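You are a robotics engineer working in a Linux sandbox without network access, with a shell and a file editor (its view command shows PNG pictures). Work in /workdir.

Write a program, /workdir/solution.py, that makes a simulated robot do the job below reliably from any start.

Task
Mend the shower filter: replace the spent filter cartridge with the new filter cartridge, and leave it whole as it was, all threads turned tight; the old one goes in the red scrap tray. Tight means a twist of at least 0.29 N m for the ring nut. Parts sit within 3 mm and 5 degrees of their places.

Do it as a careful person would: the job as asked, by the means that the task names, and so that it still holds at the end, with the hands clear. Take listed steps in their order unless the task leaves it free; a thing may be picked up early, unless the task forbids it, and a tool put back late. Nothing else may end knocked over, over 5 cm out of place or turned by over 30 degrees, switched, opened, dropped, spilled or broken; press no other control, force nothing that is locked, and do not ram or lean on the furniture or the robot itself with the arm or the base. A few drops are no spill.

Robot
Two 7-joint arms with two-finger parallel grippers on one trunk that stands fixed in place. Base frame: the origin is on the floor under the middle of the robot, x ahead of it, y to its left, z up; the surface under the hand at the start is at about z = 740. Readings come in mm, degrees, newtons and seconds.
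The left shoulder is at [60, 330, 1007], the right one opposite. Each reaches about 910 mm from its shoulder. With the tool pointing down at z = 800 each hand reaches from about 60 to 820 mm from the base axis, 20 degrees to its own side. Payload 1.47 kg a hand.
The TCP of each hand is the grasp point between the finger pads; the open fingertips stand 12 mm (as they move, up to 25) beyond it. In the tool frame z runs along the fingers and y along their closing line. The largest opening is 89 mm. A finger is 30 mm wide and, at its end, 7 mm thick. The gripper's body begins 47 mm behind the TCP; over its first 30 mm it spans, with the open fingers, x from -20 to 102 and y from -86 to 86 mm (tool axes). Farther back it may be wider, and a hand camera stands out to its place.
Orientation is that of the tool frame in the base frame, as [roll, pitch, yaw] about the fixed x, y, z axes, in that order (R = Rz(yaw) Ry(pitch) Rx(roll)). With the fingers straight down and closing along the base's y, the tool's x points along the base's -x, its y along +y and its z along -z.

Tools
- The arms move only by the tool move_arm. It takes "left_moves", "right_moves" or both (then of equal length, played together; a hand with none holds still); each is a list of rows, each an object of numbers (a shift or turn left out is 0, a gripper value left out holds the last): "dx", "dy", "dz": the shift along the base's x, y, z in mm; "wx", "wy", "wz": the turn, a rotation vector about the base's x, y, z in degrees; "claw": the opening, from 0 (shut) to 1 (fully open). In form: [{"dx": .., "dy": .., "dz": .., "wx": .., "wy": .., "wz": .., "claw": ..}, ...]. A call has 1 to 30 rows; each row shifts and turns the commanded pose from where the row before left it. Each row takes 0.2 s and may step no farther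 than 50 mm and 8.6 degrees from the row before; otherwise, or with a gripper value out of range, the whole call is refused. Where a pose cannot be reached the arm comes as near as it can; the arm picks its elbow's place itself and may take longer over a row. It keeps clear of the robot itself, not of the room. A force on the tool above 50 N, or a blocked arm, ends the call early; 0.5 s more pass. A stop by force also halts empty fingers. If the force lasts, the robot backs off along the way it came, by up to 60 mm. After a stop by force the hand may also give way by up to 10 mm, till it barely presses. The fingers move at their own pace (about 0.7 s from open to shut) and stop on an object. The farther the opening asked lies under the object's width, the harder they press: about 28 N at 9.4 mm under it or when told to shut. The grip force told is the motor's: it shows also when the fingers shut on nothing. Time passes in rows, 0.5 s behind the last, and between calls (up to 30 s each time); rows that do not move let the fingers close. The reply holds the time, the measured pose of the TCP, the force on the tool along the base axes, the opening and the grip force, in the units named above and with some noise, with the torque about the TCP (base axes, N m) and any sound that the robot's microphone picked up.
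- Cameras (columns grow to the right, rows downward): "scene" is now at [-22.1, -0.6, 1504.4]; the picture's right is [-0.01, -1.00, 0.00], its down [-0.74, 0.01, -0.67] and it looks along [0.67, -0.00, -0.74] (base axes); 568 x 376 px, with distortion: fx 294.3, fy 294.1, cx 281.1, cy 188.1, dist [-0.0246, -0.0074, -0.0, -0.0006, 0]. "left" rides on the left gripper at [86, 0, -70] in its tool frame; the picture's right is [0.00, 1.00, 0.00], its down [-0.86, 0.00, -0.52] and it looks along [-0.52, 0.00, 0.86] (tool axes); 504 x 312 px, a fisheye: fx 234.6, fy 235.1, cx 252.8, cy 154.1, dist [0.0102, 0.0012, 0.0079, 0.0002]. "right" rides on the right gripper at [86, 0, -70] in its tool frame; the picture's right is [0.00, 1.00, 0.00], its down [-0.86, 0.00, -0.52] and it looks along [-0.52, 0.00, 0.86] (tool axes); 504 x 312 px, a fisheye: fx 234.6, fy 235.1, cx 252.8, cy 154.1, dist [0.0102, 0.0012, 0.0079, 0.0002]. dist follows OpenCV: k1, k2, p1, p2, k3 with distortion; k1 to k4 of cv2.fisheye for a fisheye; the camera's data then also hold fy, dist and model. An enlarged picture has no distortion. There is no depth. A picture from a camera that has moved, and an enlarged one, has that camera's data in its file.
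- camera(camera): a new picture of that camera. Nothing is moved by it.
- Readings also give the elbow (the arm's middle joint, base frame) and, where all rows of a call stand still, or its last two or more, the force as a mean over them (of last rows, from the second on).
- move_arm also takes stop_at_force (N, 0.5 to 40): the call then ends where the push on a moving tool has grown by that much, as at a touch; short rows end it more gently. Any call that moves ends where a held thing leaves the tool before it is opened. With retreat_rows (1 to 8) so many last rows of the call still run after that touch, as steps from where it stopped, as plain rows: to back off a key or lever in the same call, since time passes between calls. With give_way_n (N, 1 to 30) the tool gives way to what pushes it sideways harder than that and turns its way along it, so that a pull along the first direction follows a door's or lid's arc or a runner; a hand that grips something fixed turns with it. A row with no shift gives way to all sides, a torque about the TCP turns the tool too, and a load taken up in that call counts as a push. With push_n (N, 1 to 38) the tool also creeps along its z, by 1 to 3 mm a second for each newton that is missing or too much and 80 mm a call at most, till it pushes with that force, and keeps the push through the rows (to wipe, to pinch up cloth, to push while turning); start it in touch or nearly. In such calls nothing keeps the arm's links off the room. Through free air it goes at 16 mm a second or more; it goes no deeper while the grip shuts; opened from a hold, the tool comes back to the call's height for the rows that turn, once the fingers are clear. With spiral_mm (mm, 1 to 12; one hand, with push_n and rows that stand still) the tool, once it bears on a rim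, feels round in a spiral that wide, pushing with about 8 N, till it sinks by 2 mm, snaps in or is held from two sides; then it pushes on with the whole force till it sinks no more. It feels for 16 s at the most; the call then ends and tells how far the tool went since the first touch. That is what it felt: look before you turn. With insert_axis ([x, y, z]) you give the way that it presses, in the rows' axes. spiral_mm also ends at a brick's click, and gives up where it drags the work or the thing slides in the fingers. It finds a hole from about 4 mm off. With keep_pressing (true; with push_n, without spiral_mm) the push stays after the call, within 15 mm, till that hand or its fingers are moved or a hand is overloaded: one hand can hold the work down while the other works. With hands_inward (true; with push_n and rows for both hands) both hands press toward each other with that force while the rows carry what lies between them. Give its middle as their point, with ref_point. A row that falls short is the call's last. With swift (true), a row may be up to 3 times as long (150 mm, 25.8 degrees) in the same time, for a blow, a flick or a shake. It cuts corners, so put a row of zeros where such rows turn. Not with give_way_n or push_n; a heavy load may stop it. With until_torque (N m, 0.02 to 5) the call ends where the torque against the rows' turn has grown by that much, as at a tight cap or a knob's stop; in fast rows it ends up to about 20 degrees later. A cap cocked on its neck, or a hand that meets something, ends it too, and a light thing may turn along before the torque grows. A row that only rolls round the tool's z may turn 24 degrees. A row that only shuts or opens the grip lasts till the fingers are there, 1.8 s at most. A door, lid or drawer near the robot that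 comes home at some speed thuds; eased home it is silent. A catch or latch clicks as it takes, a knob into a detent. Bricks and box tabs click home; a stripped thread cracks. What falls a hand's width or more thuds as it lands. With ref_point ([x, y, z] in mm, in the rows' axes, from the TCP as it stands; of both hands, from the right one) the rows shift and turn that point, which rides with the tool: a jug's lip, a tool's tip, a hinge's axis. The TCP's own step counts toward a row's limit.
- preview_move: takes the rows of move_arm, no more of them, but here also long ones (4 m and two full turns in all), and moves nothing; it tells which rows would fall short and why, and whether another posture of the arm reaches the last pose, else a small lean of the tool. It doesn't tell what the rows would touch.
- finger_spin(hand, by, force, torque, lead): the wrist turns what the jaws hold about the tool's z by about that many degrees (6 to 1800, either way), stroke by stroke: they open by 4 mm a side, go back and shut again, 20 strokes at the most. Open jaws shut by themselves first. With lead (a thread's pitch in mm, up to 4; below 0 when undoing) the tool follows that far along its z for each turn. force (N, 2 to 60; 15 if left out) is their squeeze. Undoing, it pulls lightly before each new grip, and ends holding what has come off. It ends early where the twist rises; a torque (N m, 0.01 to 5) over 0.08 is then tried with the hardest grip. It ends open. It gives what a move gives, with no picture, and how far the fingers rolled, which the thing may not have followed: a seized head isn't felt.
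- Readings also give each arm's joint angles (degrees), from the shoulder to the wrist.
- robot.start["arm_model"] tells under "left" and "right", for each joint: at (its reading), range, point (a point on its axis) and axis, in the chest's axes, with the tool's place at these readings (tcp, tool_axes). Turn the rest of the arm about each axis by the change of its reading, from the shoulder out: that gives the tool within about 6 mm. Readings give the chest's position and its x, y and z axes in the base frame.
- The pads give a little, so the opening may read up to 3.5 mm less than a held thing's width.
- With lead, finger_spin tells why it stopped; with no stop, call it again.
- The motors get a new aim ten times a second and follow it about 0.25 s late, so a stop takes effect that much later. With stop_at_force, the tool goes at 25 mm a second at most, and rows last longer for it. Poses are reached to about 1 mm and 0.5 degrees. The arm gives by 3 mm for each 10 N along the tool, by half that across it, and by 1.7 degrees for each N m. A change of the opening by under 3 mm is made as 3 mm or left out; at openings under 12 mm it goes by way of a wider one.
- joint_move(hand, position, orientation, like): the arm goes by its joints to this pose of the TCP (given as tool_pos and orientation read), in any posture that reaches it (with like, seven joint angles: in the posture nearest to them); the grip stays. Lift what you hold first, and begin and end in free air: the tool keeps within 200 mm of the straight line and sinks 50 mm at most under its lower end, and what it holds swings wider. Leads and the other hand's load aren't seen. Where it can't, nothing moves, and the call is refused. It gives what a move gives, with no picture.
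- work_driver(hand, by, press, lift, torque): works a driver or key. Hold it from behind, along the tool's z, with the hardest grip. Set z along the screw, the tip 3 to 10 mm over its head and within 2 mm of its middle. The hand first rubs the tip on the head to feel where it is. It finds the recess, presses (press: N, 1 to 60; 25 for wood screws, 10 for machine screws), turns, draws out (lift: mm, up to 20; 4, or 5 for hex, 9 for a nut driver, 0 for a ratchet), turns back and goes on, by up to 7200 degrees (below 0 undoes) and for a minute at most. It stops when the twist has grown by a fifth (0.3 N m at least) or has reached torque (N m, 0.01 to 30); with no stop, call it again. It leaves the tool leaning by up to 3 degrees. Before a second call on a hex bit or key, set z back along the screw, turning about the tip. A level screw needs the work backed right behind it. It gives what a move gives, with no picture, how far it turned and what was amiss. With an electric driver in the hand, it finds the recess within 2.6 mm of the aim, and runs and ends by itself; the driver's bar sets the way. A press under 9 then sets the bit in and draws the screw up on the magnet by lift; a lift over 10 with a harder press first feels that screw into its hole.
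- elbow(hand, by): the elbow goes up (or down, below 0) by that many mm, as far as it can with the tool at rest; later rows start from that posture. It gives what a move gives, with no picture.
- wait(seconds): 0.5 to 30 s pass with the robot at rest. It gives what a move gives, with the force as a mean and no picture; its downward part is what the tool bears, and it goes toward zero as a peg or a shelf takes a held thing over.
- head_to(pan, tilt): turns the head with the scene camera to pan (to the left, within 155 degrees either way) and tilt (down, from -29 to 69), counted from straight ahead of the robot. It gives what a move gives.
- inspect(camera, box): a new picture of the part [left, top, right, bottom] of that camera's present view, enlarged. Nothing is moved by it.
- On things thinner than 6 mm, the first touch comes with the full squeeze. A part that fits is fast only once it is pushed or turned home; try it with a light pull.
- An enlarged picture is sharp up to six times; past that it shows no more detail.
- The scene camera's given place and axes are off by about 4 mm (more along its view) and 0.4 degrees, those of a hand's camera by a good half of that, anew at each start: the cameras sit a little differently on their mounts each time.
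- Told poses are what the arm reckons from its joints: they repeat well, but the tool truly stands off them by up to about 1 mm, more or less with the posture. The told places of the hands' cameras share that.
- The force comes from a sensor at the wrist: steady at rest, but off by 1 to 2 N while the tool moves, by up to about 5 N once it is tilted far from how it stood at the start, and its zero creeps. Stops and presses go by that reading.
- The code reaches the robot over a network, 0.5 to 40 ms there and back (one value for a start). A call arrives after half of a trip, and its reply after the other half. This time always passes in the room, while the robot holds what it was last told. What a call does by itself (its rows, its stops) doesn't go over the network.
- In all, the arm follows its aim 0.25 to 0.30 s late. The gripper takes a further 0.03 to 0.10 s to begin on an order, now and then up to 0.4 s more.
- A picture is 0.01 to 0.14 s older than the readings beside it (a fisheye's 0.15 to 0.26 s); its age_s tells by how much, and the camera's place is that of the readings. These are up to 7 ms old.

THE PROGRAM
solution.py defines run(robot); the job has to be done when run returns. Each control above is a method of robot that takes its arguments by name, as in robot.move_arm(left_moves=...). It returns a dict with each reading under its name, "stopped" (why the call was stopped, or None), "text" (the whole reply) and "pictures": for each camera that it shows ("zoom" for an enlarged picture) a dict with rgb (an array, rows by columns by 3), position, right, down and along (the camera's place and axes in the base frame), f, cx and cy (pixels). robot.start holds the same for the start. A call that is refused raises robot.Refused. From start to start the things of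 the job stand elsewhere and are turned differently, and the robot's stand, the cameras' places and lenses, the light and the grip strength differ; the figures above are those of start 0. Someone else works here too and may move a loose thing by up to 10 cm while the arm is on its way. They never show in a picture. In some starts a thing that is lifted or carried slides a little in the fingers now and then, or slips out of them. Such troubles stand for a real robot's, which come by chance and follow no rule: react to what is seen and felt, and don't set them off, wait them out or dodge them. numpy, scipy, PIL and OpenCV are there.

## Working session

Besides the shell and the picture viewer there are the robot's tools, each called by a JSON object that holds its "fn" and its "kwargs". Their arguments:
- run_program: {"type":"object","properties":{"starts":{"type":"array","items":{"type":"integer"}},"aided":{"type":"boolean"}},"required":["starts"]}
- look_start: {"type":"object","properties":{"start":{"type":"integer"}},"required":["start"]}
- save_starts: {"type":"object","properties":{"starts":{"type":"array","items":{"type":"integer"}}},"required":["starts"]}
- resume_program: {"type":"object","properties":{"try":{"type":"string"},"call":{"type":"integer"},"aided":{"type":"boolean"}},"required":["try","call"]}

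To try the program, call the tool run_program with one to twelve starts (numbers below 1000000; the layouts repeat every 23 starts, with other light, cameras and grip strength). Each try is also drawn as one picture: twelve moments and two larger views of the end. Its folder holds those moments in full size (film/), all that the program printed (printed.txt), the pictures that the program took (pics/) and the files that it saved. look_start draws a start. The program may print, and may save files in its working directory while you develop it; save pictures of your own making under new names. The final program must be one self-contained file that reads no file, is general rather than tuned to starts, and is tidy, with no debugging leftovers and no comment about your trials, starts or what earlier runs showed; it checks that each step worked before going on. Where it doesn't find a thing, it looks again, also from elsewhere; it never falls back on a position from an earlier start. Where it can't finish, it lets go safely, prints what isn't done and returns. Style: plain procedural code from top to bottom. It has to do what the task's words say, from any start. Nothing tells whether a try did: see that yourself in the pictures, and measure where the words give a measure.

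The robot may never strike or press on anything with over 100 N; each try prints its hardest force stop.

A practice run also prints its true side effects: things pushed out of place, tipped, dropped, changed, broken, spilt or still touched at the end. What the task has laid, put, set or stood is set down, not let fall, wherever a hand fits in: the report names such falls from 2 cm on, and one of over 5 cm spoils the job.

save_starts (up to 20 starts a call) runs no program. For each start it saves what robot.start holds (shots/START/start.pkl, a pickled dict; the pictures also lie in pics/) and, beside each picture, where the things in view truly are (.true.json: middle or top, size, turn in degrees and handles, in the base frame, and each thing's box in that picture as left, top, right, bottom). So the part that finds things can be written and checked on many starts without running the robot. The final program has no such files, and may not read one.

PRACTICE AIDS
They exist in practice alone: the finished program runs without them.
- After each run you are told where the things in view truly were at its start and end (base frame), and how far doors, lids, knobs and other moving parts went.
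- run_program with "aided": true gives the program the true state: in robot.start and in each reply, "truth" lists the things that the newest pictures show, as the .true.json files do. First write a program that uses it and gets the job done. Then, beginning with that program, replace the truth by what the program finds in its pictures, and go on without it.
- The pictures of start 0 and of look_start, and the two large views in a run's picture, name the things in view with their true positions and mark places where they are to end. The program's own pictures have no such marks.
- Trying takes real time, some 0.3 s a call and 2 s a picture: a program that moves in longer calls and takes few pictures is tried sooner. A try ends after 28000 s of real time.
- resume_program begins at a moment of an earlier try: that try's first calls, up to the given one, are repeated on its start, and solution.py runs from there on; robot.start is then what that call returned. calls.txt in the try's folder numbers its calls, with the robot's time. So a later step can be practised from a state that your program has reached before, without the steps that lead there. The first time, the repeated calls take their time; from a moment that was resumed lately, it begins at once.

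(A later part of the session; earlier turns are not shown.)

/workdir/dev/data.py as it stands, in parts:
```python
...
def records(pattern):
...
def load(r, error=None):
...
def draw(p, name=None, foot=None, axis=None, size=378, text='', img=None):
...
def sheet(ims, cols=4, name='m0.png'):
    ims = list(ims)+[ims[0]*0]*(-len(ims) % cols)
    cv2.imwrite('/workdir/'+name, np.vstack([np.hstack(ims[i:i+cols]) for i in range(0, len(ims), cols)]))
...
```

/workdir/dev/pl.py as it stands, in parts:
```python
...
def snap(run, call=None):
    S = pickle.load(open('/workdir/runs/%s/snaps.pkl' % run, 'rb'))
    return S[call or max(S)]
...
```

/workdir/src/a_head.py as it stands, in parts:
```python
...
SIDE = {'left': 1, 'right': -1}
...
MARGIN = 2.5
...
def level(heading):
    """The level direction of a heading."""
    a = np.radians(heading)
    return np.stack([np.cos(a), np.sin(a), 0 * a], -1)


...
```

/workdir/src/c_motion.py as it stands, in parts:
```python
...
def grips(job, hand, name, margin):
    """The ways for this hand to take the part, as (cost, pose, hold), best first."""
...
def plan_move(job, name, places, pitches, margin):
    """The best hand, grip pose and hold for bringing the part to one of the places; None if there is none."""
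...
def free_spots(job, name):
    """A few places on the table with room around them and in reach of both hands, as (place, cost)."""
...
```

View /workdir/runs/033_start7/film.png

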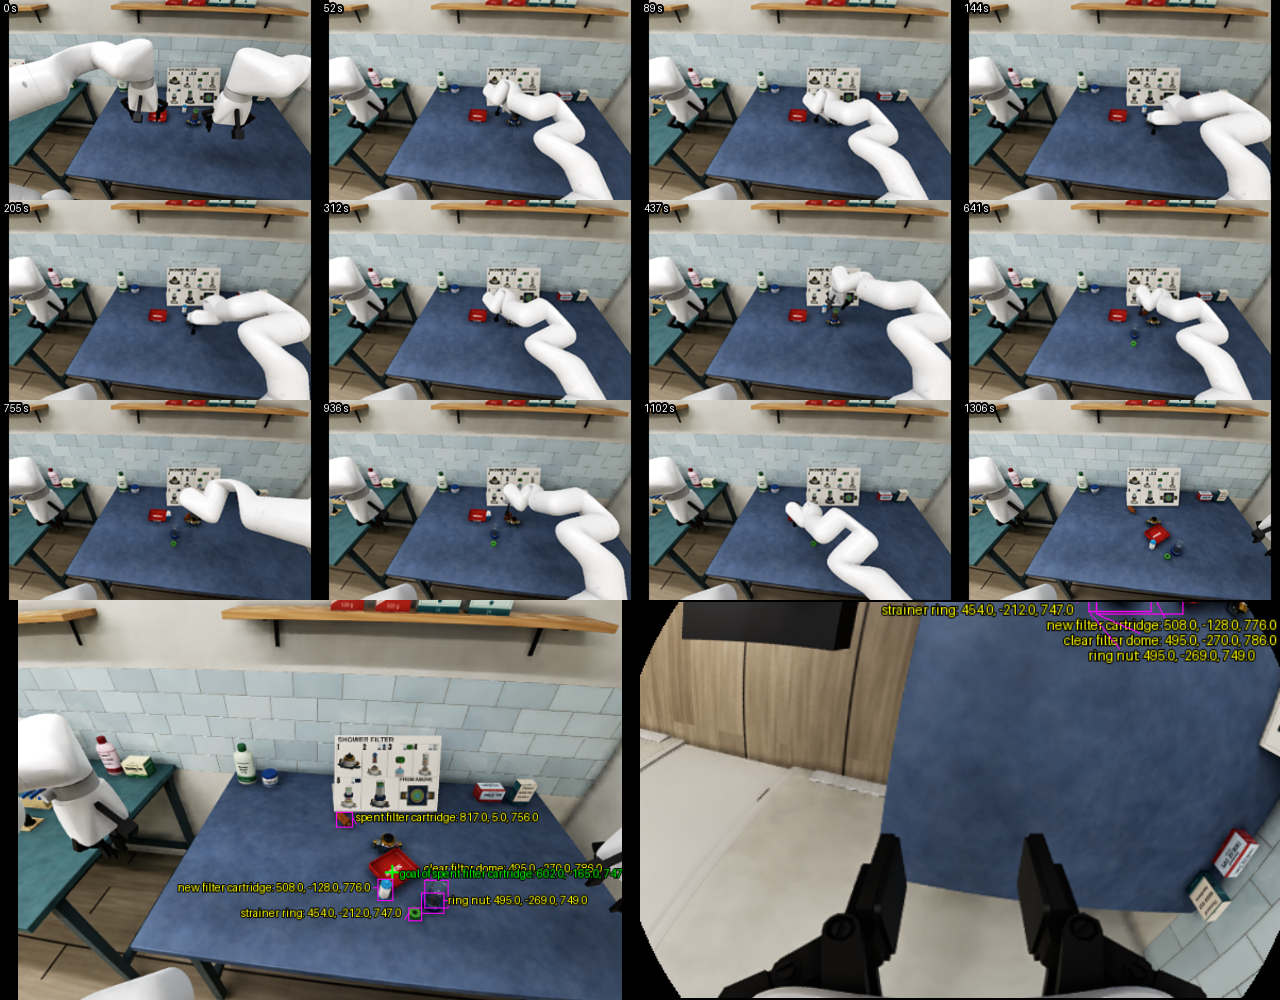

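```bash
cd /workdir && sed -n "56,80p;122,126p;143,147p;155,157p;265,292p" runs/033_start7/log.txt | cut -c1-200
```

```text
== stock call 327 t=554 free
   #48 s ident old at [733.  -6. 762.] seen 0.39 [796.3 -91.2 756.2] tilt 89 head 107 | true [791.0, -81.0, 756.0] tilt 90 err [-5.4 24.1  0.6]
   #49 s ident old at [ 708. -150.  829.] seen 0.23 [793.3 -81.4 756.2] tilt 86 head -78 | true [791.0, -81.0, 756.0] tilt 90 err [  9.9 -35.5   2.4]
   #50 s ident old at [786. -78. 762.] seen 0.88 [781.6 -46.7 757.6] tilt 91 head -73 | true [791.0, -81.0, 756.0] tilt 90 err [ 1.2 -0.1  0.9]
   #51 s ident new at [822. -86. 776.] seen 0.55 [827.  -84.1 740.2] tilt 0 head -79 | true [825.0, -84.0, 776.0] tilt 0 err [ 2.  -0.1  0.2]
   #52 s ident strainer at [519. -17. 747.] seen 0.89 [519.  -16.9 740.2] tilt 0 head 160 | true [518.0, -18.0, 747.0] tilt 0 err [1.  1.1 0.2]
   #53 s ident dome at [591. -20. 786.] seen 0.75 [590.6 -20.  740.2] tilt 0 head 123 | true [590.0, -20.0, 786.0] tilt 0 err [0.6 0.  0.7]
   #54 s ident nut at [590. -20. 749.] seen 0.45 [589.9 -19.7 740.2] tilt 0 head -151 | true [589.0, -20.0, 749.0] tilt 0 err [0.9 0.3 0.2]
   tray [751.5 109.5 744.2] [748.0, 110.0, 744.0] {'old': 'table', 'new': 'table', 'strainer': 'table', 'dome': 'table', 'nut': 'table'}
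pick_up t=561 new right [812.6 -81.9 804.5 -25.3  45. ] twist 44 hold 54
   #55 r new seen 0.64 [825.2 -83.9 740.2] tilt 0.0 moved [ 3.4  2.5 -0. ] | true [825.0, -84.0, 776.0] tilt 0 err [0.2 0.2 0.2]
   #56 r new seen 0.25 None | true [825.0, -84.0, 776.0] tilt 0
Setback: the new cartridge is not where it was.
== stock call 346 t=580 free
   #59 s ident old at [792. -81. 757.] seen 0.91 [781.7 -46.7 757.5] tilt 91 head -73 | true [791.0, -81.0, 756.0] tilt 90 err [ 1.2 -0.1  0.8]
   #60 s ident new at [825. -84. 762.] seen 0.55 [826.9 -84.1 740.2] tilt 0 head -79 | true [825.0, -84.0, 776.0] tilt 0 err [ 2.  -0.1  0.2]
   #61 s ident strainer at [519. -17. 747.] seen 0.89 [519.  -16.9 740.2] tilt 0 head 166 | true [518.0, -18.0, 747.0] tilt 0 err [1.  1.1 0.2]
   #62 s ident dome at [591. -20. 786.] seen 0.74 [590.6 -20.  740.2] tilt 0 head 128 | true [590.0, -20.0, 786.0] tilt 0 err [0.6 0.  0.7]
   #63 s ident nut at [590. -20. 749.] seen 0.45 [589.9 -19.8 740.2] tilt 0 head -152 | true [589.0, -20.0, 749.0] tilt 0 err [0.9 0.2 0.2]
   tray [751.5 109.5 744.2] [748.0, 110.0, 744.0] {'old': 'table', 'new': 'table', 'strainer': 'table', 'dome': 'table', 'nut': 'table'}
pick_up t=589 new right [815.3 -81.2 804.5 -15.2  45. ] twist 33 hold 54
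   #64 r new seen 0.62 [825.5 -83.8 740.5] tilt 0.0 moved [0.2 0.1 0.4] | true [825.0, -84.0, 776.0] tilt 0 err [0.5 0.2 0.5]
   #65 r new seen 0.22 None | true [825.0, -84.0, 776.0] tilt 0
Setback: the new cartridge is not where it was.
== stock call 363 t=607 free
   tray [751.5 109.5 744.2] [748.0, 111.0, 744.0] {'old': 'table', 'new': 'table', 'strainer': 'table', 'dome': 'table', 'nut': 'table'}
pick_up t=696 old right [ 753.8 -106.   771.6  316.6   38. ] twist 61 hold 25
   #103 r old seen 0.88 [ 781.5 -124.4  756.1] tilt 89.8 moved [-0.8 -0.3 -0.1] | true [758.0, -112.0, 756.0] tilt 90 err [-8.1  4.7  0.2]
Setback: the fingers met something on their way to the spent cartridge.
== stock call 436 t=720 free
pick_up t=761 old right [ 762.3 -113.2  770.5  -28.4   12. ] twist 46 hold 42
   #119 r old seen 0.95 [726.9 -95.  756.2] tilt 90.1 moved [-1.1 -0.4 -0. ] | true [758.0, -112.0, 756.0] tilt 90 err [ 0.6 -0.1  0.2]
   #120 r old seen 0.93 [726.4 -94.7 756.6] tilt 90.1 moved [-0.5  0.3  0.4] | true [758.0, -112.0, 756.0] tilt 90 err [0.1 0.2 0.6]
      t=789 right [761.5, -114.4, 818.1] F [-0.6, 0.8, 0.5] ['stopped in row 8 (right hand): the held thing left the tool; the commanded pose is now the measured one']
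Setback: the spent cartridge slipped out of the fingers.
pick_up t=796 old right [ 773.3 -121.3  771.6  -16.8   38. ] twist 33 hold 54
   #128 r old seen 0.70 [734.8 -95.3 756.3] tilt 90.1 moved [-1.2  0.1 -0. ] | true [765.0, -114.0, 756.0] tilt 90 err [ 0.4 -0.3  0.2]
Setback: the fingers met something on their way to the spent cartridge.
   #214 r old seen 0.88 [753.  106.9 744.7] tilt 0.3 moved [ 1.7 -3.1  0.6] | true [753.0, 107.0, 780.0] tilt 0 err [0.  0.1 0.7]
== stock call 660 t=1110 free
   #217 s ident old at [753. 107. 781.] seen 0.89 [759.  107.6 740.2] tilt 0 head 139 | true [753.0, 107.0, 780.0] tilt 0 err [ 6.   0.6 -3.8]
   #218 s ident new at [758.  30. 756.] seen 0.64 [793.7  29.6 756.4] tilt 90 head 180 | true [757.0, 30.0, 756.0] tilt 90 err [ 0.7 -0.3  0.3]
   #219 s ident strainer at [519. -17. 747.] seen 0.88 [519.  -16.9 740.2] tilt 0 head 169 | true [518.0, -18.0, 747.0] tilt 0 err [1.  1.1 0.2]
   #220 s ident dome at [591. -20. 786.] seen 0.74 [590.6 -20.  740.2] tilt 0 head 129 | true [590.0, -20.0, 786.0] tilt 0 err [0.6 0.  0.7]
   #221 s ident nut at [590. -20. 749.] seen 0.47 [589.9 -19.7 740.2] tilt 0 head -154 | true [589.0, -20.0, 749.0] tilt 0 err [0.9 0.3 0.2]
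   tray [751.5 109.5 744.2] [748.0, 111.0, 744.0] {'old': 'tray', 'new': 'table', 'strainer': 'table', 'dome': 'table', 'nut': 'table'}
pick_up t=1118 new right [ 743.    29.6  771.6 -179.9  -38. ] twist 208 hold 42
   #222 r new seen 0.74 [792.3  29.7 754.7] tilt 90.2 moved [-1.7 -0.  -1.7] | true [757.0, 30.0, 756.0] tilt 90 err [-0.7 -0.4 -1.4]
   #223 r new seen 0.63 [792.5  30.2 755.6] tilt 90.2 moved [0.3 0.6 0.9] | true [757.0, 30.0, 756.0] tilt 90 err [-0.5  0.2 -0.5]
   #224 r new seen 0.47 [794.1  27.8 801.7] tilt 90.3 moved [ 1.4 -1.8 -0.1] | true [758.0, 28.0, 802.0] tilt 90 err [ 0.1 -0.3 -0.5]
   #225 r new seen 0.27 [470.  118.7 757.7] tilt 0.1 moved [ 0.4 -0.6 -0.3] | true [470.0, 119.0, 794.0] tilt 0 err [ 0.  -0.3 -0.3]
lower t=1160 [ 468.6  103.2  791.8 -279.3   51.9] twist 326 now [468.7 103.1 809.7  81.   51.8] held [30.2  1.4 45.1] False
   #226 r new seen 0.30 [467.9 119.9 758.4] tilt 0.2 moved [-2.2 -0.5  0.3] | true [470.0, 120.0, 794.0] tilt 0 err [-2.2 -0.2  0.4]
lower t=1171 [ 470.8  103.6  791.5 -279.3   51.9] twist 326 now [470.3 103.9 809.8  80.4  51.9] held [30.5  3.5 44.3] False
   #227 r new seen 0.29 [470.4 120.3 758.1] tilt 0.3 moved [ 0.2  0.5 -0.1] | true [472.0, 120.0, 794.0] tilt 0 err [-1.4  0.3  0.1]
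lower t=1182 [ 472.1  103.1  791.6 -279.3   51.9] twist 326 now [471.7 102.9 809.1  80.9  52.2] held [30.2  3.4 44.8] False
   #228 r new seen 0.34 [473.  127.2 755.6] tilt 2.4 moved [ 2.1  6.7 -2.4] | true [472.0, 120.0, 794.0] tilt 0 err [ 1.2  8.7 -2.5]
lower t=1192 [ 466.7   94.   792.9 -279.3   54.4] twist 326 now [466.5  93.9 810.1  80.3  54.4] held [27.8  2.5 51.7] False
   #229 r new seen 0.33 [468.9 120.6 759. ] tilt 0.4 moved [-0.2  0.3  0.2] | true [468.0, 111.0, 797.0] tilt 3 err [ 0.9  9.4 -2. ]
lower t=1203 [ 468.4   95.2  792.7 -279.3   54.4] twist 325 now [468.9  95.5 810.7  80.8  54.3] held [27.5  2.7 51.9] False
   #230 r new seen 0.33 [469.9 121.3 757.4] tilt 0.3 moved [ 0.2 -0.3  0. ] | true [469.0, 113.0, 795.0] tilt 2 err [ 0.9  8.5 -1.6]
lower t=1214 [ 468.2   92.5  792.7 -279.3   54.4] twist 325 now [468.6  92.7 810.2  80.8  54.5] held [27.6  2.5 51.7] False
Setback: the new cartridge did not go down.
put_aside t=1222 
   #231 r new seen 0.33 [470.4 118.8 758.4] tilt 0.1 moved [0.1 0.  0.1] | true [470.0, 110.0, 796.0] tilt 2 err [ 0.5  8.8 -1.6]
   #232 r new seen 0.40 [ 451.1 -159.7  758.7] tilt 0.3 moved [ 0.   0.1 -0.1] | true [445.0, -167.0, 796.0] tilt 3 err [ 6.   7.2 -1.3]
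```

```bash
cd /workdir && n=$(grep -n "MADE" runs/033_start11/log.txt | tail -1 | cut -d: -f1); sed -n "$((n-4)),$((n+45))p" runs/033_start11/log.txt | grep -v "ident \(old\|new\|dome\|nut\)" | cut -c1-190; echo ------; n=$(grep -n "MADE" runs/033_start13/log.txt | tail -1 | cut -d: -f1); sed -n "$((n-4)),$((n+25))p" runs/033_start13/log.txt | grep -v "ident \(strainer\|dome\|nut\)"| cut -c1-190
```

```text
pick_up t=777 strainer right [532.3   8.  772.7 300.7  38. ] twist 95 hold 20.5
   #128 r strainer seen 0.95 [547.1 -18.2 756.7] tilt 89.9 moved [-0.2 -0.9 -1.1] | true [543.0, -12.0, 757.0] tilt 90 err [ 0.5 -0.2 -0.3]
   #129 r strainer seen 0.82 [547.4 -19.2 756.9] tilt 89.9 moved [ 0.3 -1.   0.2] | true [543.0, -12.0, 757.0] tilt 90 err [ 0.8 -1.2 -0.1]
   #130 r strainer seen 0.76 [547.7 -19.1 774.2] tilt 89.9 moved [-0.5 -0.2 -0.6] | true [544.0, -12.0, 774.0] tilt 90 err [ 0.1 -1.1  0.2]
   MADE SLIP
Setback: the strainer ring slipped out of the fingers.
== stock call 495 t=804 free
   #134 s ident strainer at [530.  -5. 763.] seen 0.00 [493.4 -54.1 755. ] tilt 180 head -180 | true [732.0, -15.0, 757.0] tilt 90 err [-238.6  -39.1   -9. ]
   #135 s ident strainer at [659. 100. 863.] seen 0.00 [724.4 135.  755. ] tilt 180 head -143 | true [732.0, -15.0, 757.0] tilt 90 err [ -7.6 150.   -9. ]
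   #136 s ident strainer at [726. -15. 763.] seen 0.98 [733.   -8.  757.5] tilt 90 head -94 | true [732.0, -15.0, 757.0] tilt 90 err [0.6 0.1 0.5]
   tray [699. 363. 745.] [698.0, 360.0, 744.0] {'old': 'tray', 'new': 'filter', 'strainer': 'table', 'dome': 'table', 'nut': 'table'}
pick_up t=811 strainer right [731.2 -37.3 772.3  86.4  38. ] twist 297 hold 20.5
   #139 r strainer seen 0.93 [732.4 -21.5 756.5] tilt 89.9 moved [ -0.6 -13.6  -1. ] | true [732.0, -15.0, 757.0] tilt 90 err [ 0.8  0.5 -0.5]
== stock call 510 t=828 free
   #143 s ident strainer at [733. -15. 756.] seen 0.97 [732.1 -22.  757.5] tilt 90 head 86 | true [732.0, -15.0, 757.0] tilt 90 err [0.5 0.  0.5]
   tray [699. 363. 745.] [698.0, 360.0, 744.0] {'old': 'tray', 'new': 'filter', 'strainer': 'table', 'dome': 'table', 'nut': 'table'}
pick_up t=837 strainer left [731.7   9.  770.7 101.4 -45. ] twist 127 hold 20.5
   #146 l strainer seen 0.94 [731.6 -21.4 756. ] tilt 89.9 moved [-0.8  0.1 -0.5] | true [732.0, -15.0, 757.0] tilt 90 err [ 0.1  0.6 -1. ]
Setback: the fingers met something on their way to the strainer ring.
== stock call 523 t=855 free
   #150 s ident strainer at [732. -14. 756.] seen 0.96 [732.2 -22.  757.5] tilt 90 head 86 | true [732.0, -15.0, 757.0] tilt 90 err [0.6 0.  0.5]
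   tray [699. 363. 745.] [698.0, 360.0, 744.0] {'old': 'tray', 'new': 'filter', 'strainer': 'table', 'dome': 'table', 'nut': 'table'}
pick_up t=865 strainer left [730.7   9.9 769.5 101.4 -50. ] twist 127 hold 20.5
   #153 l strainer seen 0.96 [732.3 -21.7 754.3] tilt 89.9 moved [ 0.6 -0.3 -1.7] | true [732.0, -15.0, 757.0] tilt 90 err [ 0.7  0.2 -2.7]
Setback: the fingers met something on their way to the strainer ring.
== stock call 538 t=888 free
   #157 s ident strainer at [733. -15. 754.] seen 0.96 [732.2 -22.  757.5] tilt 90 head 86 | true [732.0, -15.0, 757.0] tilt 90 err [0.6 0.  0.5]
   tray [699. 363. 745.] [698.0, 360.0, 744.0] {'old': 'tray', 'new': 'filter', 'strainer': 'table', 'dome': 'table', 'nut': 'table'}
Setback: no hand can take the strainer ring.
== stock call 547 t=898 free
   #163 s ident strainer at [733. -15. 763.] seen 0.98 [732.8  -7.8 757.6] tilt 91 head -93 | true [732.0, -15.0, 757.0] tilt 90 err [0.4 0.2 0.5]
   tray [699. 363. 745.] [698.0, 360.0, 744.0] {'old': 'tray', 'new': 'filter', 'strainer': 'table', 'dome': 'table', 'nut': 'table'}
Setback: no hand can take the strainer ring.
== stock call 553 t=898 free
------
pick_up t=511 old left [653.   -3.  847.8  24.1  25. ] twist 53 hold 42
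   #77 l old seen 0.98 [659.   -0.3 792.5] tilt 0.0 moved [ 0.3  0.2 -0.1] 
   #78 l old seen 0.91 [659.3  -0.4 792.7] tilt 0.0 moved [ 0.3 -0.1  0.2] 
   #79 l old seen 0.60 [660.1  -0.9 822.2] tilt 0.1 moved [ 0.1 -0.7  0.1] 
   MADE SLIP
Setback: the spent cartridge slipped out of the fingers.
== stock call 347 t=535 free
   #82 s ident old at [683. 160. 762.] seen 0.34 [723.3 211.8 755.6] tilt 87 head -179 
   #83 s ident old at [659.  -0. 829.] seen 0.13 [643.9  -1.  792.6] tilt 0 head 45 
   #84 s ident old at [801. 120. 762.] seen 0.85 [800.9  89.1 757.8] tilt 92 head 79 
   #85 s ident new at [ 623. -234.  776.] seen 0.72 [ 622.8 -234.5  739.6] tilt 0 head 106 
   tray [697.5 264.  743.6] [698.0, 260.0, 744.0] {'old': 'table', 'new': 'table', 'strainer': 'table', 'dome': 'table', 'nut': 'table'}
Setback: no hand can take the spent cartridge.
== stock call 366 t=541 free
   #98 s ident old at [808. 124. 762.] seen 0.85 [801.   89.1 757.5] tilt 92 head 79 
   #99 s ident new at [ 623. -234.  776.] seen 0.72 [ 622.8 -234.5  739.6] tilt 0 head 114 
```

```bash
cd /workdir/dev && cat pl.py cover.py ed.py; ls
```

```text
from data import *
def snap(run, call=None):
    S = pickle.load(open('/workdir/runs/%s/snaps.pkl' % run, 'rb'))
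    return S[call or max(S)]
if __name__ == '__main__':
    job = snap(sys.argv[1]); name = sys.argv[2]
    print('filter', job['filter'], 'tray', job['tray'], 'clutter', job['clutter'][:, :2].round().tolist()[::3])
    for n, p in job['parts'].items(): print(n, p['at'], middle_of(n, p['foot'], p['axis']), p['axis'], heading_of(p['axis']))
    for hand in SIDE:
        g = grips(job, hand, name); print(hand, len(g), [(round(c), p[3:].round(), h) for c, p, h in g[:8]])
    print(free_spots(job, name))
"""Where can dropped parts be taken? Random resting poses, also rolled against things."""
from pl import *
import copy
job0 = snap(sys.argv[1], int(sys.argv[2])); name = sys.argv[3]; lying = sys.argv[4] == 'lie'
rng = np.random.default_rng(0); F = job0['filter']; r, h = PARTS[name]['radius'], PARTS[name]['height']
for n in job0['parts']:
    if job0['parts'][n]['at'] != 'filter' or n in ('dome', 'nut', name): job0['parts'][n]['at'] = 'lost'
job0['parts']['nut' if name != 'nut' else 'dome']['foot'] = np.array([0., 0, 0])
things = obstacles(job0, name)
im = np.full((700, 900, 3), 255, np.uint8)
px = lambda p: (int(450-(p[1]-F[1]-80)*1.3), int(650-(p[0]-430)*1.3))
for t in things: cv2.circle(im, px(t), int(t[2]*1.3), (150,150,150), 1)
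def clear(m, axis):
    b = body_of(name, m-axis*h/2, axis)
    return np.maximum(side_gaps(b, things), b[:, 2:]-things[:, 3]).min() > 0.5
ok = n = 0
while n < int(sys.argv[5]):
    m = F+[rng.uniform(-130, 160), rng.uniform(-150, 330), r if lying else h/2]
    axis = level(rng.uniform(0, 360)) if lying else UP
    if not clear(m, axis) or np.linalg.norm((m-job0['tray'])[:2]) < 72 or m[0] > np.interp(m[1], *job0['clutter'][(job0['clutter'][:,0]<860)][np.argsort(job0['clutter'][job0['clutter'][:,0]<860][:,1])][:, [1,0]].T): continue
    if lying:
        for k in range(int(rng.uniform(0, 60))):
            if clear(m+2*np.cross(axis, UP), axis): m = m+2*np.cross(axis, UP)
    job = copy.deepcopy(job0); job['parts'][name] = dict(at='table', foot=m-axis*h/2, axis=axis)
    g = grips(job, 'left', name)+grips(job, 'right', name)
    col = (0,0,255) if not g else (255,120,0) if all(x[2] is None for x in g) else (0,170,0)
    n += 1; ok += bool(g)
    if lying: cv2.line(im, px(m-axis*h/2), px(m+axis*h/2), col, 2)
    cv2.circle(im, px(m), 4, col, -1)
print(name, ok, n); cv2.putText(im, name+' '+sys.argv[4], (10, 30), 0, 1, (0,0,0), 2); cv2.imwrite(sys.argv[6], im)
def sub(path, pairs):
    path = '/workdir/src/' + path
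    s = open(path).read()
    for a, b in pairs:
        assert s.count(a) == 1, (path, a, s.count(a))
        s = s.replace(a, b)
    open(path, 'w').write(s)
build.py
cover.py
data.py
e1.py
e10.py
e11.py
e12.py
e13.py
e2.py
e3.py
e4.py
e5.py
e6.py
e7.py
e8.py
e9.py
ed.py
ev.py
evi.py
evt.py
fl.py
kin.py
lay.py
lib0.py
ov.py
pl.py
prof.py
sl.py
sol.py
v1.py
vision_old.py
vt.py
why.py
wrap.py
x_chat.py
x_stage.py
```

```bash
cd /workdir/dev && cat data.py why.py; sed -i 's/grips(job, hand, name)/grips(job, hand, name, MARGIN)/' pl.py; python3 pl.py 033_start11 strainer; python3 pl.py 033_start13 old
```

```text
import sys, json, glob, pickle, time, os, numpy as np, cv2
np.set_printoptions(precision=2, suppress=True, linewidth=200)
src = ''.join(open('/workdir/src/'+f).read() for f in sorted(os.listdir('/workdir/src')) if f.endswith('.py'))
exec(compile(src, 'sol', 'exec'))
NAMES = dict(old='spent filter cartridge', new='new filter cartridge', strainer='strainer ring', dome='clear filter dome', nut='ring nut')
GAIN = {}
def records(pattern):
    out = []
    for d in sorted(glob.glob('/workdir/runs/'+pattern)):
        if not os.path.exists(d+'/recs.pkl'): continue
        rs = pickle.load(open(d+'/recs.pkl','rb')); zs = sorted(glob.glob(d+'/pics/*zoom.json'), key=lambda f: int(os.path.basename(f).split('_')[0]))
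        zs = zs[len(zs)-len(rs):] if len(zs) >= len(rs) else zs
        for r, z in zip(rs, zs):
            r['path'] = z[:-5]; r['run'] = os.path.basename(d); out.append(r)
    return out
def load(r, error=None):
    p = json.load(open(r['path']+'.json')); im = cv2.imread(r['path']+'.png')[:, :, ::-1]
    e = r['error'] if error is None else error
    eye = np.array(p['position']) + (e if r['frame'] is None else r['frame'][1]@e)
    key = r['run'], r['camera']
    if key not in GAIN:
        f0 = os.path.dirname(r['path'])+'/000_%s.png' % r['camera']
        GAIN[key] = r.get('gain') if r.get('gain') is not None else white_balance(cv2.imread(f0)[:, :, ::-1])
    d = np.linalg.norm((r['point'] if 'point' in r else middle_of(r['name'], r['foot'], r['axis']) if 'name' in r else np.array([640,0,740]))-eye)
    return dict(raw=im, scale=p['f']/d, rgb=cv2.GaussianBlur(im.astype(np.float32), (0,0), 0.8)*GAIN[key], f=p['f'], centre=np.array([p['cx'], p['cy']]), eye=eye,
                axes=np.column_stack([p['right'], p['down'], p['along']]), flip=r['camera'] != 'scene')
def draw(p, name=None, foot=None, axis=None, size=378, text='', img=None):
    im = p['raw'][:, :, ::-1] if img is None else np.dstack([np.clip(img*255,0,255)]*3)
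    k = size/im.shape[1]
    im = cv2.resize((255*(im/255)**.7).astype(np.uint8), (size, int(round(im.shape[0]*k))), interpolation=cv2.INTER_AREA if k < 1 else cv2.INTER_LINEAR)
    if name and foot is not None:
        for a in project(p, outline(name, foot, axis, p['eye'])[0]):
            if abs(a).max() < 5000: cv2.circle(im, (int((a[0]+.5)*k), int((a[1]+.5)*k)), 0 if size < 500 else 1, (0,255,255), -1)
    im = np.ascontiguousarray(im[::-1, ::-1] if p['flip'] else im)
    im = cv2.copyMakeBorder(im, 0, max(0, size-im.shape[0]), 0, 0, cv2.BORDER_CONSTANT)[:size]
    cv2.putText(im, text, (3,14), 0, .45, (0,0,0), 3); cv2.putText(im, text, (3,14), 0, .45, (255,255,255), 1)
    return im
def sheet(ims, cols=4, name='m0.png'):
    ims = list(ims)+[ims[0]*0]*(-len(ims) % cols)
    cv2.imwrite('/workdir/'+name, np.vstack([np.hstack(ims[i:i+cols]) for i in range(0, len(ims), cols)]))
def true_pose(r, name):
    t = r['truth'].get(NAMES[name])
    if not t: return None
    if t['tilt'] <= 1: a = UP
    else: return None
    return np.array(t['centre'])-a*PARTS[name]['height']/2, a
import re
s = open('cover.py').read()
s = s.replace("    n += 1; ok += bool(g)\n", """    n += 1; ok += bool(g)
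    if not g:
        res = []
        for label, a, b in (('reach', 'spare < 12', 'spare < -15'), ('outward', '(outward < 19 and abs(pose[4]) > 5)', 'False'), ('twist', 'not 14 < twist < 346', 'False'), ('gap', 'gaps.min() < 2.5', 'gaps.min() < -4')):
            ns = {}; exec(src.replace(a, b), ns)
            if ns['grips'](job, 'left', name)+ns['grips'](job, 'right', name): res.append(label)
        print(m.round(), round(float(heading_of(axis))), res)
""")
exec(s)
filter [658.74 100.34 740.96] tray [699.   363.   744.96] clutter [[1002.0, -381.0], [1047.0, -411.0], [1038.0, -354.0], [999.0, -495.0], [1047.0, -528.0], [1041.0, -471.0], [792.0, 156.0], [804.0, 93.0], [816.0, 30.0], [825.0, -33.0], [837.0, -96.0], [849.0, -159.0], [876.0, -213.0], [939.0, -222.0], [1002.0, -231.0], [1047.0, -219.0], [1047.0, -156.0], [1047.0, -93.0], [1047.0, -30.0], [1047.0, 33.0], [1047.0, 96.0], [1047.0, 159.0], [1047.0, 222.0], [987.0, 216.0], [924.0, 204.0], [861.0, 192.0], [798.0, 174.0]]
old tray [698.67 362.81 780.75] [-0.  0.  1.] 129.75321565299862
new filter [659.17  99.89 830.04] [0.01 0.   1.  ] 6.171061991745029
strainer lost [732.7  -14.76 754.28] [0.06 1.   0.  ] 86.37411551556748
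dome table [490.19 178.94 787.04] [0. 0. 1.] 62.70845483452466
nut table [490.56 179.24 749.95] [0. 0. 1.] 62.3562688763798
left 0 []
right 0 []
[(array([530.  , -20.  , 740.96]), np.float64(8.811145753767653)), (array([590.  , -80.  , 740.96]), np.float64(9.649709373490182)), (array([470.  ,  20.  , 740.96]), np.float64(10.256195847672815)), (array([530.  , -80.  , 740.96]), np.float64(11.07871316106918)), (array([470.  , -40.  , 740.96]), np.float64(11.759725722861518)), (array([ 550.  , -140.  ,  740.96]), np.float64(13.189610166549633))]
filter [658.63  -0.49 739.59] tray [697.5  264.   743.59] clutter [[1008.0, -498.0], [1047.0, -510.0], [1038.0, -456.0], [978.0, -600.0], [1041.0, -600.0], [1002.0, -567.0], [837.0, 216.0], [846.0, 153.0], [852.0, 90.0], [861.0, 27.0], [867.0, -36.0], [876.0, -99.0], [915.0, -138.0], [978.0, -144.0], [1041.0, -150.0], [1047.0, -93.0], [1047.0, -30.0], [1047.0, 33.0], [1047.0, 96.0], [1047.0, 159.0], [1047.0, 222.0], [1047.0, 285.0], [1011.0, 303.0], [948.0, 288.0], [885.0, 273.0]]
old lost [808.09 124.4  756.68] [ 0.2   0.98 -0.03] 78.51543338912694
new table [ 622.86 -234.41  775.6 ] [-0.  0.  1.] 111.8625469303948
strainer table [562.12 -23.25 746.6 ] [ 0. -0. -1.] -14.20871901841144
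dome table [658.95  94.91 764.05] [ 0.78  0.63 -0.06] 38.82527445583863
nut table [627.61  70.23 768.79] [ 0.81  0.59 -0.02] 36.00222848172613
left 0 []
right 0 []
[(array([470.  , 100.  , 739.59]), np.float64(10.686513749590128)), (array([ 490.  , -160.  ,  739.59]), np.float64(11.606069318334354)), (array([430.  ,  40.  , 739.59]), np.float64(11.60952299772927)), (array([490.  , 160.  , 739.59]), np.float64(11.639819780192953)), (array([430.  , -80.  , 739.59]), np.float64(12.10317373356195)), (array([ 430.  , -140.  ,  739.59]), np.float64(13.391777683331421))]
```

```bash
cd /workdir/dev && cat > e14.py <<'E'
from pl import *
job = snap('033_start11', 547); name='strainer'
for sgn in (1,-1):
  for z in (757.5,):
    ax = sgn*level(86.4); job['parts'][name] = dict(at='table', foot=np.array([732.6,-15,z])-7*ax, axis=ax)
    for hand in SIDE:
        g = grips(job, hand, name, MARGIN); print(sgn, hand, len(g), [(round(c), p[3:].round(), h) for c, p, h in g[:8]])
    for pitches in ([0],[90,-90]):
        print(pitches, plan_move(job, name, free_spots(job, name), pitches, MARGIN))
E
python3 e14.py; sed -n '/call 547/,$p' ../runs/033_start11/log.txt | head -20 | cut -c1-160
```

```text
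1 left 11 [(124, array([101., -45.]), 7), (130, array([-4., 25.]), None), (136, array([101., -25.]), 7), (138, array([-4., 40.]), None), (140, array([101., -45.]), 20.5), (141, array([101., -38.]), 7), (157, array([281.,  25.]), 7), (163, array([101., -50.]), 20.5)]
1 right 31 [(35, array([86., 45.]), 20.5), (37, array([266., -45.]), 20.5), (41, array([86., 38.]), 20.5), (48, array([266., -50.]), 20.5), (55, array([266., -25.]), 20.5), (55, array([86., 45.]), 7), (56, array([266., -25.]), 7), (56, array([266., -45.]), 7)]
[0] ('left', array([731.25,   9.35, 771.03, 101.4 , -50.  ]), 20.5)
[90, -90] ('right', array([731.96, -25.22, 771.72, 266.4 , -45.  ]), 7)
-1 left 9 [(107, array([101., -38.]), 20.5), (111, array([-4., 25.]), None), (129, array([101., -25.]), 20.5), (132, array([-4., 40.]), None), (141, array([101., -38.]), 7), (147, array([101., -45.]), 7), (147, array([101., -25.]), 7), (147, array([-79.,  25.]), 7)]
-1 right 33 [(20, array([86., 38.]), 20.5), (20, array([-94., -50.]), 20.5), (33, array([-94., -50.]), 7), (37, array([86., 45.]), 20.5), (38, array([86., 25.]), 20.5), (42, array([86., 45.]), 7), (49, array([-94., -38.]), 20.5), (53, array([-94., -45.]), 20.5)]
[0] ('right', array([731.06, -39.55, 771.03, -93.6 , -50.  ]), 20.5)
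[90, -90] ('right', array([731.06, -39.55, 771.03, -93.6 , -50.  ]), 20.5)
== stock call 547 t=898 free
   #162 s ident old at [699. 363. 781.] seen 0.81 [701.9 365.5 741. ] tilt 0 head 154 | true [698.0, 363.0, 780.0] tilt 0 err [ 3.9  2.5 -3. ]
   #163 s ident strainer at [733. -15. 763.] seen 0.98 [732.8  -7.8 757.6] tilt 91 head -93 | true [732.0, -15.0, 757.0] tilt 90 err [0.4 0.2 0.5]
   #164 s ident dome at [490. 179. 787.] seen 0.81 [489.7 179.1 741. ] tilt 0 head 47 | true [490.0, 179.0, 786.0] tilt 0 err [-0.3  0.1  1.5]
   #165 s ident nut at [491. 179. 750.] seen 0.48 [488.6 178.9 741. ] tilt 0 head -141 | true [489.0, 179.0, 749.0] tilt 0 err [-0.4 -0.1  1. ]
   tray [699. 363. 745.] [698.0, 360.0, 744.0] {'old': 'tray', 'new': 'filter', 'strainer': 'table', 'dome': 'table', 'nut': 'table'}
Setback: no hand can take the strainer ring.
== stock call 553 t=898 free
   #168 s ident old at [699. 363. 781.] seen 0.80 [701.9 365.6 741. ] tilt 0 head -174 | true [698.0, 363.0, 780.0] tilt 0 err [ 3.9  2.6 -3. ]
   #169 s ident strainer at [733. -15. 763.] seen 0.98 [732.9  -8.  757.5] tilt 90 head -94 | true [732.0, -15.0, 757.0] tilt 90 err [0.5 0.1 0.5]
   #170 s ident dome at [490. 179. 787.] seen 0.80 [489.7 179.1 741. ] tilt 0 head 49 | true [490.0, 179.0, 786.0] tilt 0 err [-0.3  0.1  1.5]
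   #171 s ident nut at [491. 179. 750.] seen 0.49 [488.6 178.9 741. ] tilt 0 head -141 | true [489.0, 179.0, 749.0] tilt 0 err [-0.4 -0.1  1. ]
   tray [699. 363. 745.] [698.0, 360.0, 744.0] {'old': 'tray', 'new': 'filter', 'strainer': 'table', 'dome': 'table', 'nut': 'table'}
Setback: no hand can take the strainer ring.
== stock call 559 t=898 free
   #174 s ident old at [699. 363. 781.] seen 0.80 [701.9 365.5 741. ] tilt 0 head 136 | true [698.0, 363.0, 780.0] tilt 0 err [ 3.9  2.5 -3. ]
   #175 s ident strainer at [733. -15. 763.] seen 0.97 [732.9  -8.  757.5] tilt 90 head -94 | true [732.0, -15.0, 757.0] tilt 90 err [0.5 0.1 0.5]
   #176 s ident dome at [490. 179. 787.] seen 0.80 [489.7 179.1 741. ] tilt 0 head 50 | true [490.0, 179.0, 786.0] tilt 0 err [-0.3  0.1  1.5]
   #177 s ident nut at [491. 179. 750.] seen 0.48 [488.6 179.  741. ] tilt 0 head -139 | true [489.0, 179.0, 749.0] tilt 0 err [-0.4 -0.   1. ]
   tray [699. 363. 745.] [698.0, 360.0, 744.0] {'old': 'tray', 'new': 'filter', 'strainer': 'table', 'dome': 'table', 'nut': 'table'}
```

```bash
cd /workdir/dev && cat ../src/b_vision.py && cat > e15.py <<'E'
from data import *
rs = [r for r in records('033_start7') if r['n'] in (55,56,64,65,224,225,228,229)]
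ims=[]
for r in rs:
    p = load(r); ims.append(draw(p, 'new', r['foot'], r['axis'], 320, '#%d'%r['n']))
sheet(ims)
E
python3 e15.py
```

```text
# ---------------------------------------------------------------- pictures

# Each part is round. Its profile runs from the foot outward and up, as (radius, height, colour of the
# surface from there to the next point): 1 is the part's own colour, 2 is white and 0 is neither.
CARTRIDGE = [(4.5, 0, 1), (16, 0.01, 1), (16, 5.6, 1), (15.55, 5.61, 2), (15.55, 56, 1), (16, 56.01, 1), (16, 62, 1),
             (6, 62.01, 1), (6, 70.5, 1), (4.9, 72, 1), (0, 72.01, 1)]
PROFILE = {
    'new': CARTRIDGE,
    'old': [(r, z, 1) for r, z, _ in CARTRIDGE],
    'strainer': [(7.2, 0, 1), (16, 0.01, 1), (16.5, 0.5, 1), (16.5, 13.5, 1), (16.2, 14, 1), (7.2, 13.99, 1), (7.2, 0, 1)],
    'nut': [(25.3, 0, 1), (28.2, 0.01, 1), (29, 1, 1), (29, 17.3, 1), (28.6, 18, 1), (22.2, 17.99, 1), (22.2, 15, 1),
            (25.3, 14.99, 1), (25.3, 0, 1)],
    'dome': [(0, 0, 0), (21.7, 0.01, 0), (21.7, 18.2, 1), (21.7, 20, 0), (21.7, 83, 1), (21.7, 85.3, 0), (0, 93, 0)],
}
TABLE_TINT = np.array([0.8, 1.0, 1.3])
GRID = np.stack(np.meshgrid(np.arange(300, 1050, 3.0), np.arange(-600, 600, 3.0), indexing='ij'), -1)


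def project(pic, points):
    """Pixels of points in an enlarged picture."""
    d = (points - pic['eye']) @ pic['axes']
    return d[..., :2] / np.maximum(d[..., 2:], 1.0) * pic['f'] + pic['centre']


def sample(image, pixels):
    """The picture's values at those pixels, and zero beside it."""
    grid = np.asarray(pixels, np.float32).reshape(len(pixels), -1, 2)
    values = cv2.remap(image, grid[..., 0], grid[..., 1], cv2.INTER_LINEAR)
    return values.reshape(np.shape(pixels)[:-1] + image.shape[2:])


def white_balance(rgb):
    """The gains that give the blue table its usual tint in this camera."""
    rgb = cv2.blur(np.asarray(rgb, np.float32), (5, 5)).reshape(-1, 3) + 4
    tints = rgb / rgb[:, 1:2]
    bluish = (tints[:, 2] > 1.08) & (tints[:, 0] < 0.97) & (rgb[:, 1] > 35)
    return (TABLE_TINT / np.median(tints[bluish], 0) if bluish.any() else np.ones(3)).astype(np.float32)


def colour_map(pic, name):
    """How well each pixel matches the colour of that thing, from 0 to 1. Of the dome, only the bands show."""
    r, g, b = np.moveaxis(np.log(pic['rgb'] + 4), -1, 0)
    red, blue = r - g, b - g
    if name == 'strainer':
        return ramp(np.maximum(red, blue), -0.08, -0.35)
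    if name == 'new':
        return ramp(red + blue, -0.1, -0.45) * ramp(blue, 0, 0.2) * ramp(blue, 0.9, 0.7)
    if name == 'nut':
        return ramp(blue, 0.4, 0.6) * ramp(blue + 0.3 * red, 0.25, 0.42)
    if name == 'old':
        return ramp(red, 0.12, 0.42) * ramp(red + 0.45 * blue, -0.15, 0.1) * ramp(red + blue, 1.3, 0.9)
    if name == 'tray':
        return ramp(red + blue, 0.8, 1.2)
    table = ramp(np.hypot(red + 0.22, blue - 0.25), 0.22, 0.12)
    if name == 'table':
        return table
    if name == 'other':
        return ramp(red + blue, 0.8, 0.6) * (1 - table)
    grey = ramp(np.hypot(red, blue), 0.3, 0.18)
    if name == 'white':
        return grey * ramp(g, 3.7, 4.4)
    size = 2 * int(1.6 * pic['scale']) + 3
    disc = cv2.getStructuringElement(cv2.MORPH_ELLIPSE, (size, size))
    around = cv2.morphologyEx(r, cv2.MORPH_CLOSE, disc)
    light = ramp(r - cv2.morphologyEx(r, cv2.MORPH_OPEN, disc), 0.06, 0.35) * grey
    return np.maximum(light, ramp(around - r, 0.5, 1.0)) * ramp(around, 3.2, 3.8)


def top_view(pics, name, height):
    """The colour map over GRID, as it would be for flat things at that height."""
    points = np.dstack([GRID, np.full(GRID.shape[:2], height)])
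    return np.max([sample(colour_map(pic, name), project(pic, points)) for pic in pics], 0)


def first_hit(name, eye, directions):
    """Casts rays, given in the part's frame, at its profile. Returns the colours that they meet, 0 for a miss."""
    profile = np.array(PROFILE[name], float)
    r0, z0, colour = profile[:-1].T
    r1, z1, _ = profile[1:].T
    slope = (r1 - r0) / (z1 - z0)
    d = directions[:, None, :]
    k0, k1 = r0 + slope * (eye[2] - z0), slope * d[..., 2]
    a = d[..., 0] ** 2 + d[..., 1] ** 2 - k1 ** 2
    b = d[..., 0] * eye[0] + d[..., 1] * eye[1] - k0 * k1
    c = eye[0] ** 2 + eye[1] ** 2 - k0 ** 2
    root = np.sqrt(np.maximum(b * b - a * c, 0))
    t = np.stack([(-b - root) / a, (-b + root) / a])
    share = (eye[2] + t * d[..., 2] - z0) / (z1 - z0)
    t = np.where((root > 0) & (t > 0) & (share >= 0) & (share <= 1), t, np.inf).min(0)
    return np.where(np.isfinite(t.min(1)), colour[t.argmin(1)], 0)


def outline(name, foot, axis, eye):
    """The points at which a colour of the part ends as seen from eye, the ways out of it, and where it is white."""
    frame = frame_of(axis)
    eye = (eye - foot) @ frame
    profile = np.array(PROFILE[name], float)[:, :2]
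    points, tangents = [], []
    for r, z in profile:
        angles = np.linspace(0, 360, int(4 * r), endpoint=False)
        points.append(r * level(angles) + UP * z)
        tangents.append(level(angles + 90))
    for (r0, z0), (r1, z1) in zip(profile[:-1], profile[1:]):
        if r0 == r1 and abs(z1 - z0) > 3 and r0 < np.hypot(*eye[:2]):
            heights = np.linspace(z0, z1, int(abs(z1 - z0) / 1.5) + 2)[1:-1]
            for side in (-1, 1):
                angle = heading_of(eye) + side * np.degrees(np.arccos(r0 / np.hypot(*eye[:2])))
                points.append(r0 * level(angle) + np.outer(heights, UP))
                tangents.append(np.tile(UP, (len(heights), 1)))
    points = np.vstack(points)
    across = unit(np.cross(np.vstack(tangents), points - eye))
    one, other = (first_hit(name, eye, points + step * across - eye) for step in (-0.08, 0.08))
    leads = (one == 1) | (other == 0)
    edge = one != other
    outward = across * np.where(leads, 1, -1)[:, None]
    return foot + points[edge] @ frame.T, outward[edge] @ frame.T, np.where(leads, one, other)[edge] == 2


def part_colours(pic, name):
    return np.dstack([colour_map(pic, name), colour_map(pic, 'white')])


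def shift_grid(spans, step, axes):
    """Shifts of up to the two spans along the first two of the axes."""
    steps = [np.arange(-span, span + 0.01, step) for span in spans]
    return np.stack(np.meshgrid(*steps), -1).reshape(-1, 2) @ axes[:, :2].T


def match(pic, colours, name, foot, axis, shifts, step):
    """How well the part's outline follows the colours at the best of the shifts, and its foot and axis there."""
    points, outward, white = (values[::2] for values in outline(name, foot, axis, pic['eye']))
    if len(points) < 10:
        return 0, foot, axis
    colours = cv2.GaussianBlur(colours, (0, 0), 0.35 * step * pic['scale'])
    inside, outside = (sample(colours, project(pic, points + outward * by + shifts[:, None]))
                       for by in (-0.6 if name == 'dome' else -step, step + 0.6))
    scores = np.where(white, *(inside - outside).transpose(2, 0, 1)[::-1]).mean(1)
    return scores.max(), foot + shifts[scores.argmax()], axis


def find_edges(pic, colours, white, pixels, normals, reach):
    """Along each normal, the offset (pixels) of the best edge out of the colour, and its quality from 0 to 1."""
    step = max(0.7, reach / 14)
    t = np.arange(-reach - 4 * step, reach + 4.5 * step, step)
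    grid = pixels[:, None] + normals[:, None] * t[:, None]
    both, rgb = sample(colours, grid), sample(pic['rgb'], grid)
    colour = np.where(white[:, None], both[..., 1], both[..., 0])
    drop = np.maximum(colour[:, :-6] - colour[:, 6:], 0)
    contrast = np.linalg.norm(rgb[:, 4:-2] - rgb[:, 2:-4], axis=-1)
    t = t[3:-3]
    best = np.clip((np.sqrt(drop) * contrast * np.exp(-(t / reach) ** 2)).argmax(1), 1, len(t) - 2)
    rows = np.arange(len(best))
    near = contrast[rows[:, None], best[:, None] + [-1, 0, 1]]
    shift = np.clip((near[:, 0] - near[:, 2]) / np.minimum(2 * (near @ [1, -2, 1]), -1e-3), -1, 1)
    inside = ((pixels > 5) & (pixels < np.array(colours.shape[1::-1]) - 6)).all(1)
    return t[best] + shift * step, ramp(drop[rows, best], 0.1, 0.45) * inside


def fit(pic, colours, name, foot, axis, give):
    """Fits a part's outline to a picture. give tells how far (radians) its axis may be off, toward the camera
    and sideways. Returns the share of the outline that was seen, the foot and the axis."""
    drift, firm = np.zeros(5), 1 / np.r_[8, 8, 8, give] ** 2
    for span in np.geomspace(2.6, 0.8, 7):
        middle, side = middle_of(name, foot, axis), pic['axes'][:, 0]
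        hinge = unit(side - axis * (axis @ side) + 0.001 * frame_of(axis)[:, 0])
        hinges = np.column_stack([hinge, np.cross(axis, hinge)])
        points, outward, white = outline(name, foot, axis, pic['eye'])
        if len(points) < 20:
            return 0, foot, axis
        pixels = project(pic, points)
        normals = project(pic, points + outward) - pixels
        offset, quality = find_edges(pic, colours, white, pixels, unit(normals), max(2.5, span * pic['scale']))
        gap = offset / np.maximum(np.linalg.norm(normals, axis=1), 1e-3)
        slopes = np.column_stack([outward, np.cross(points - middle, outward) @ hinges])
        change = np.zeros(5)
        for width in np.array([1.5, 0.7, 0.4, 0.3]) * span:
            weight = quality / (1 + ((gap - slopes @ change) / width) ** 2) ** 2 / (0.5 * span) ** 2
            change = np.linalg.solve(slopes.T @ (slopes * weight[:, None]) + np.diag(firm),
                                     slopes.T @ (weight * gap) - firm * drift)
        drift += change
        axis = Rotation.from_rotvec(hinges @ change[3:]).apply(axis)
        foot = middle + change[:3] - axis * PARTS[name]['height'] / 2
    return np.sum(quality * ramp(abs(gap), 0.6, 0.25)) / len(gap), foot, axis


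def recognise(pic, name, foot, axis, reach, give):
    """The best fit near a pose, as in fit. The axis is kept unless another one fits clearly better."""
    colours, middle = part_colours(pic, name), middle_of(name, foot, axis)
    shifts = shift_grid(reach, 1.5, pic['axes'])
    fits = []
    for pitch, free in ((0, False), (0, True), (-14, True), (14, True))[:4 if give else 1]:
        turned = Rotation.from_rotvec(pitch * pic['axes'][:, 0], degrees=True).apply(axis)
        _, *start = match(pic, colours, name, middle - turned * PARTS[name]['height'] / 2, turned, shifts, 1.0)
        fits.append(fit(pic, colours, name, *start, give if free else (0.001, 0.001)))
    best = max(fits, key=lambda found: found[0])
    return best if best[0] > 1.15 * fits[0][0] + 0.03 else fits[0]


def ring_contrast(pic, foot, axis, circles, percent):
    """How much the colours differ between two circles (radius, height) round the axis, as a percentile."""
    points = np.array([foot + (r * level(np.arange(0, 360, 4)) + UP * z) @ frame_of(axis).T for r, z in circles])
    one, other = np.log(sample(pic['rgb'], project(pic, points)) + 4)
    return np.percentile(np.linalg.norm(one - other, axis=1), percent)


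def right_way_round(pic, name, foot, axis):
    """Turns the pose of a loose part end for end where the picture shows that it is so. The strainer has holes
    in its top only, the nut is narrow at its underside, and the dome has a flange beyond one of its bands."""
    facing, wrong = unit(pic['eye'] - foot) @ axis, False
    face = PARTS[name]['height'] * (facing > 0)
    other_foot = foot + axis * (103.3 if name == 'dome' else PARTS[name]['height'])
    if name == 'strainer' and abs(facing) > 0.15:
        wrong = (ring_contrast(pic, foot, axis, [(11.7, face), (14.8, face)], 85) > 0.58) != (facing > 0)
    elif name == 'nut' and abs(facing) > 0.25:
        wrong = (ring_contrast(pic, foot, axis, [(23.4, face), (27, face)], 50) > 0.55) == (facing > 0)
    elif name == 'dome' and abs(axis[2]) < 0.5:
        flange = [(23.3, 1.5), (27, -2.5)]
        wrong = ring_contrast(pic, other_foot, -axis, flange, 50) > 1.4 * ring_contrast(pic, foot, axis, flange, 50)
    return (other_foot, -axis) if wrong else (foot, axis)
```

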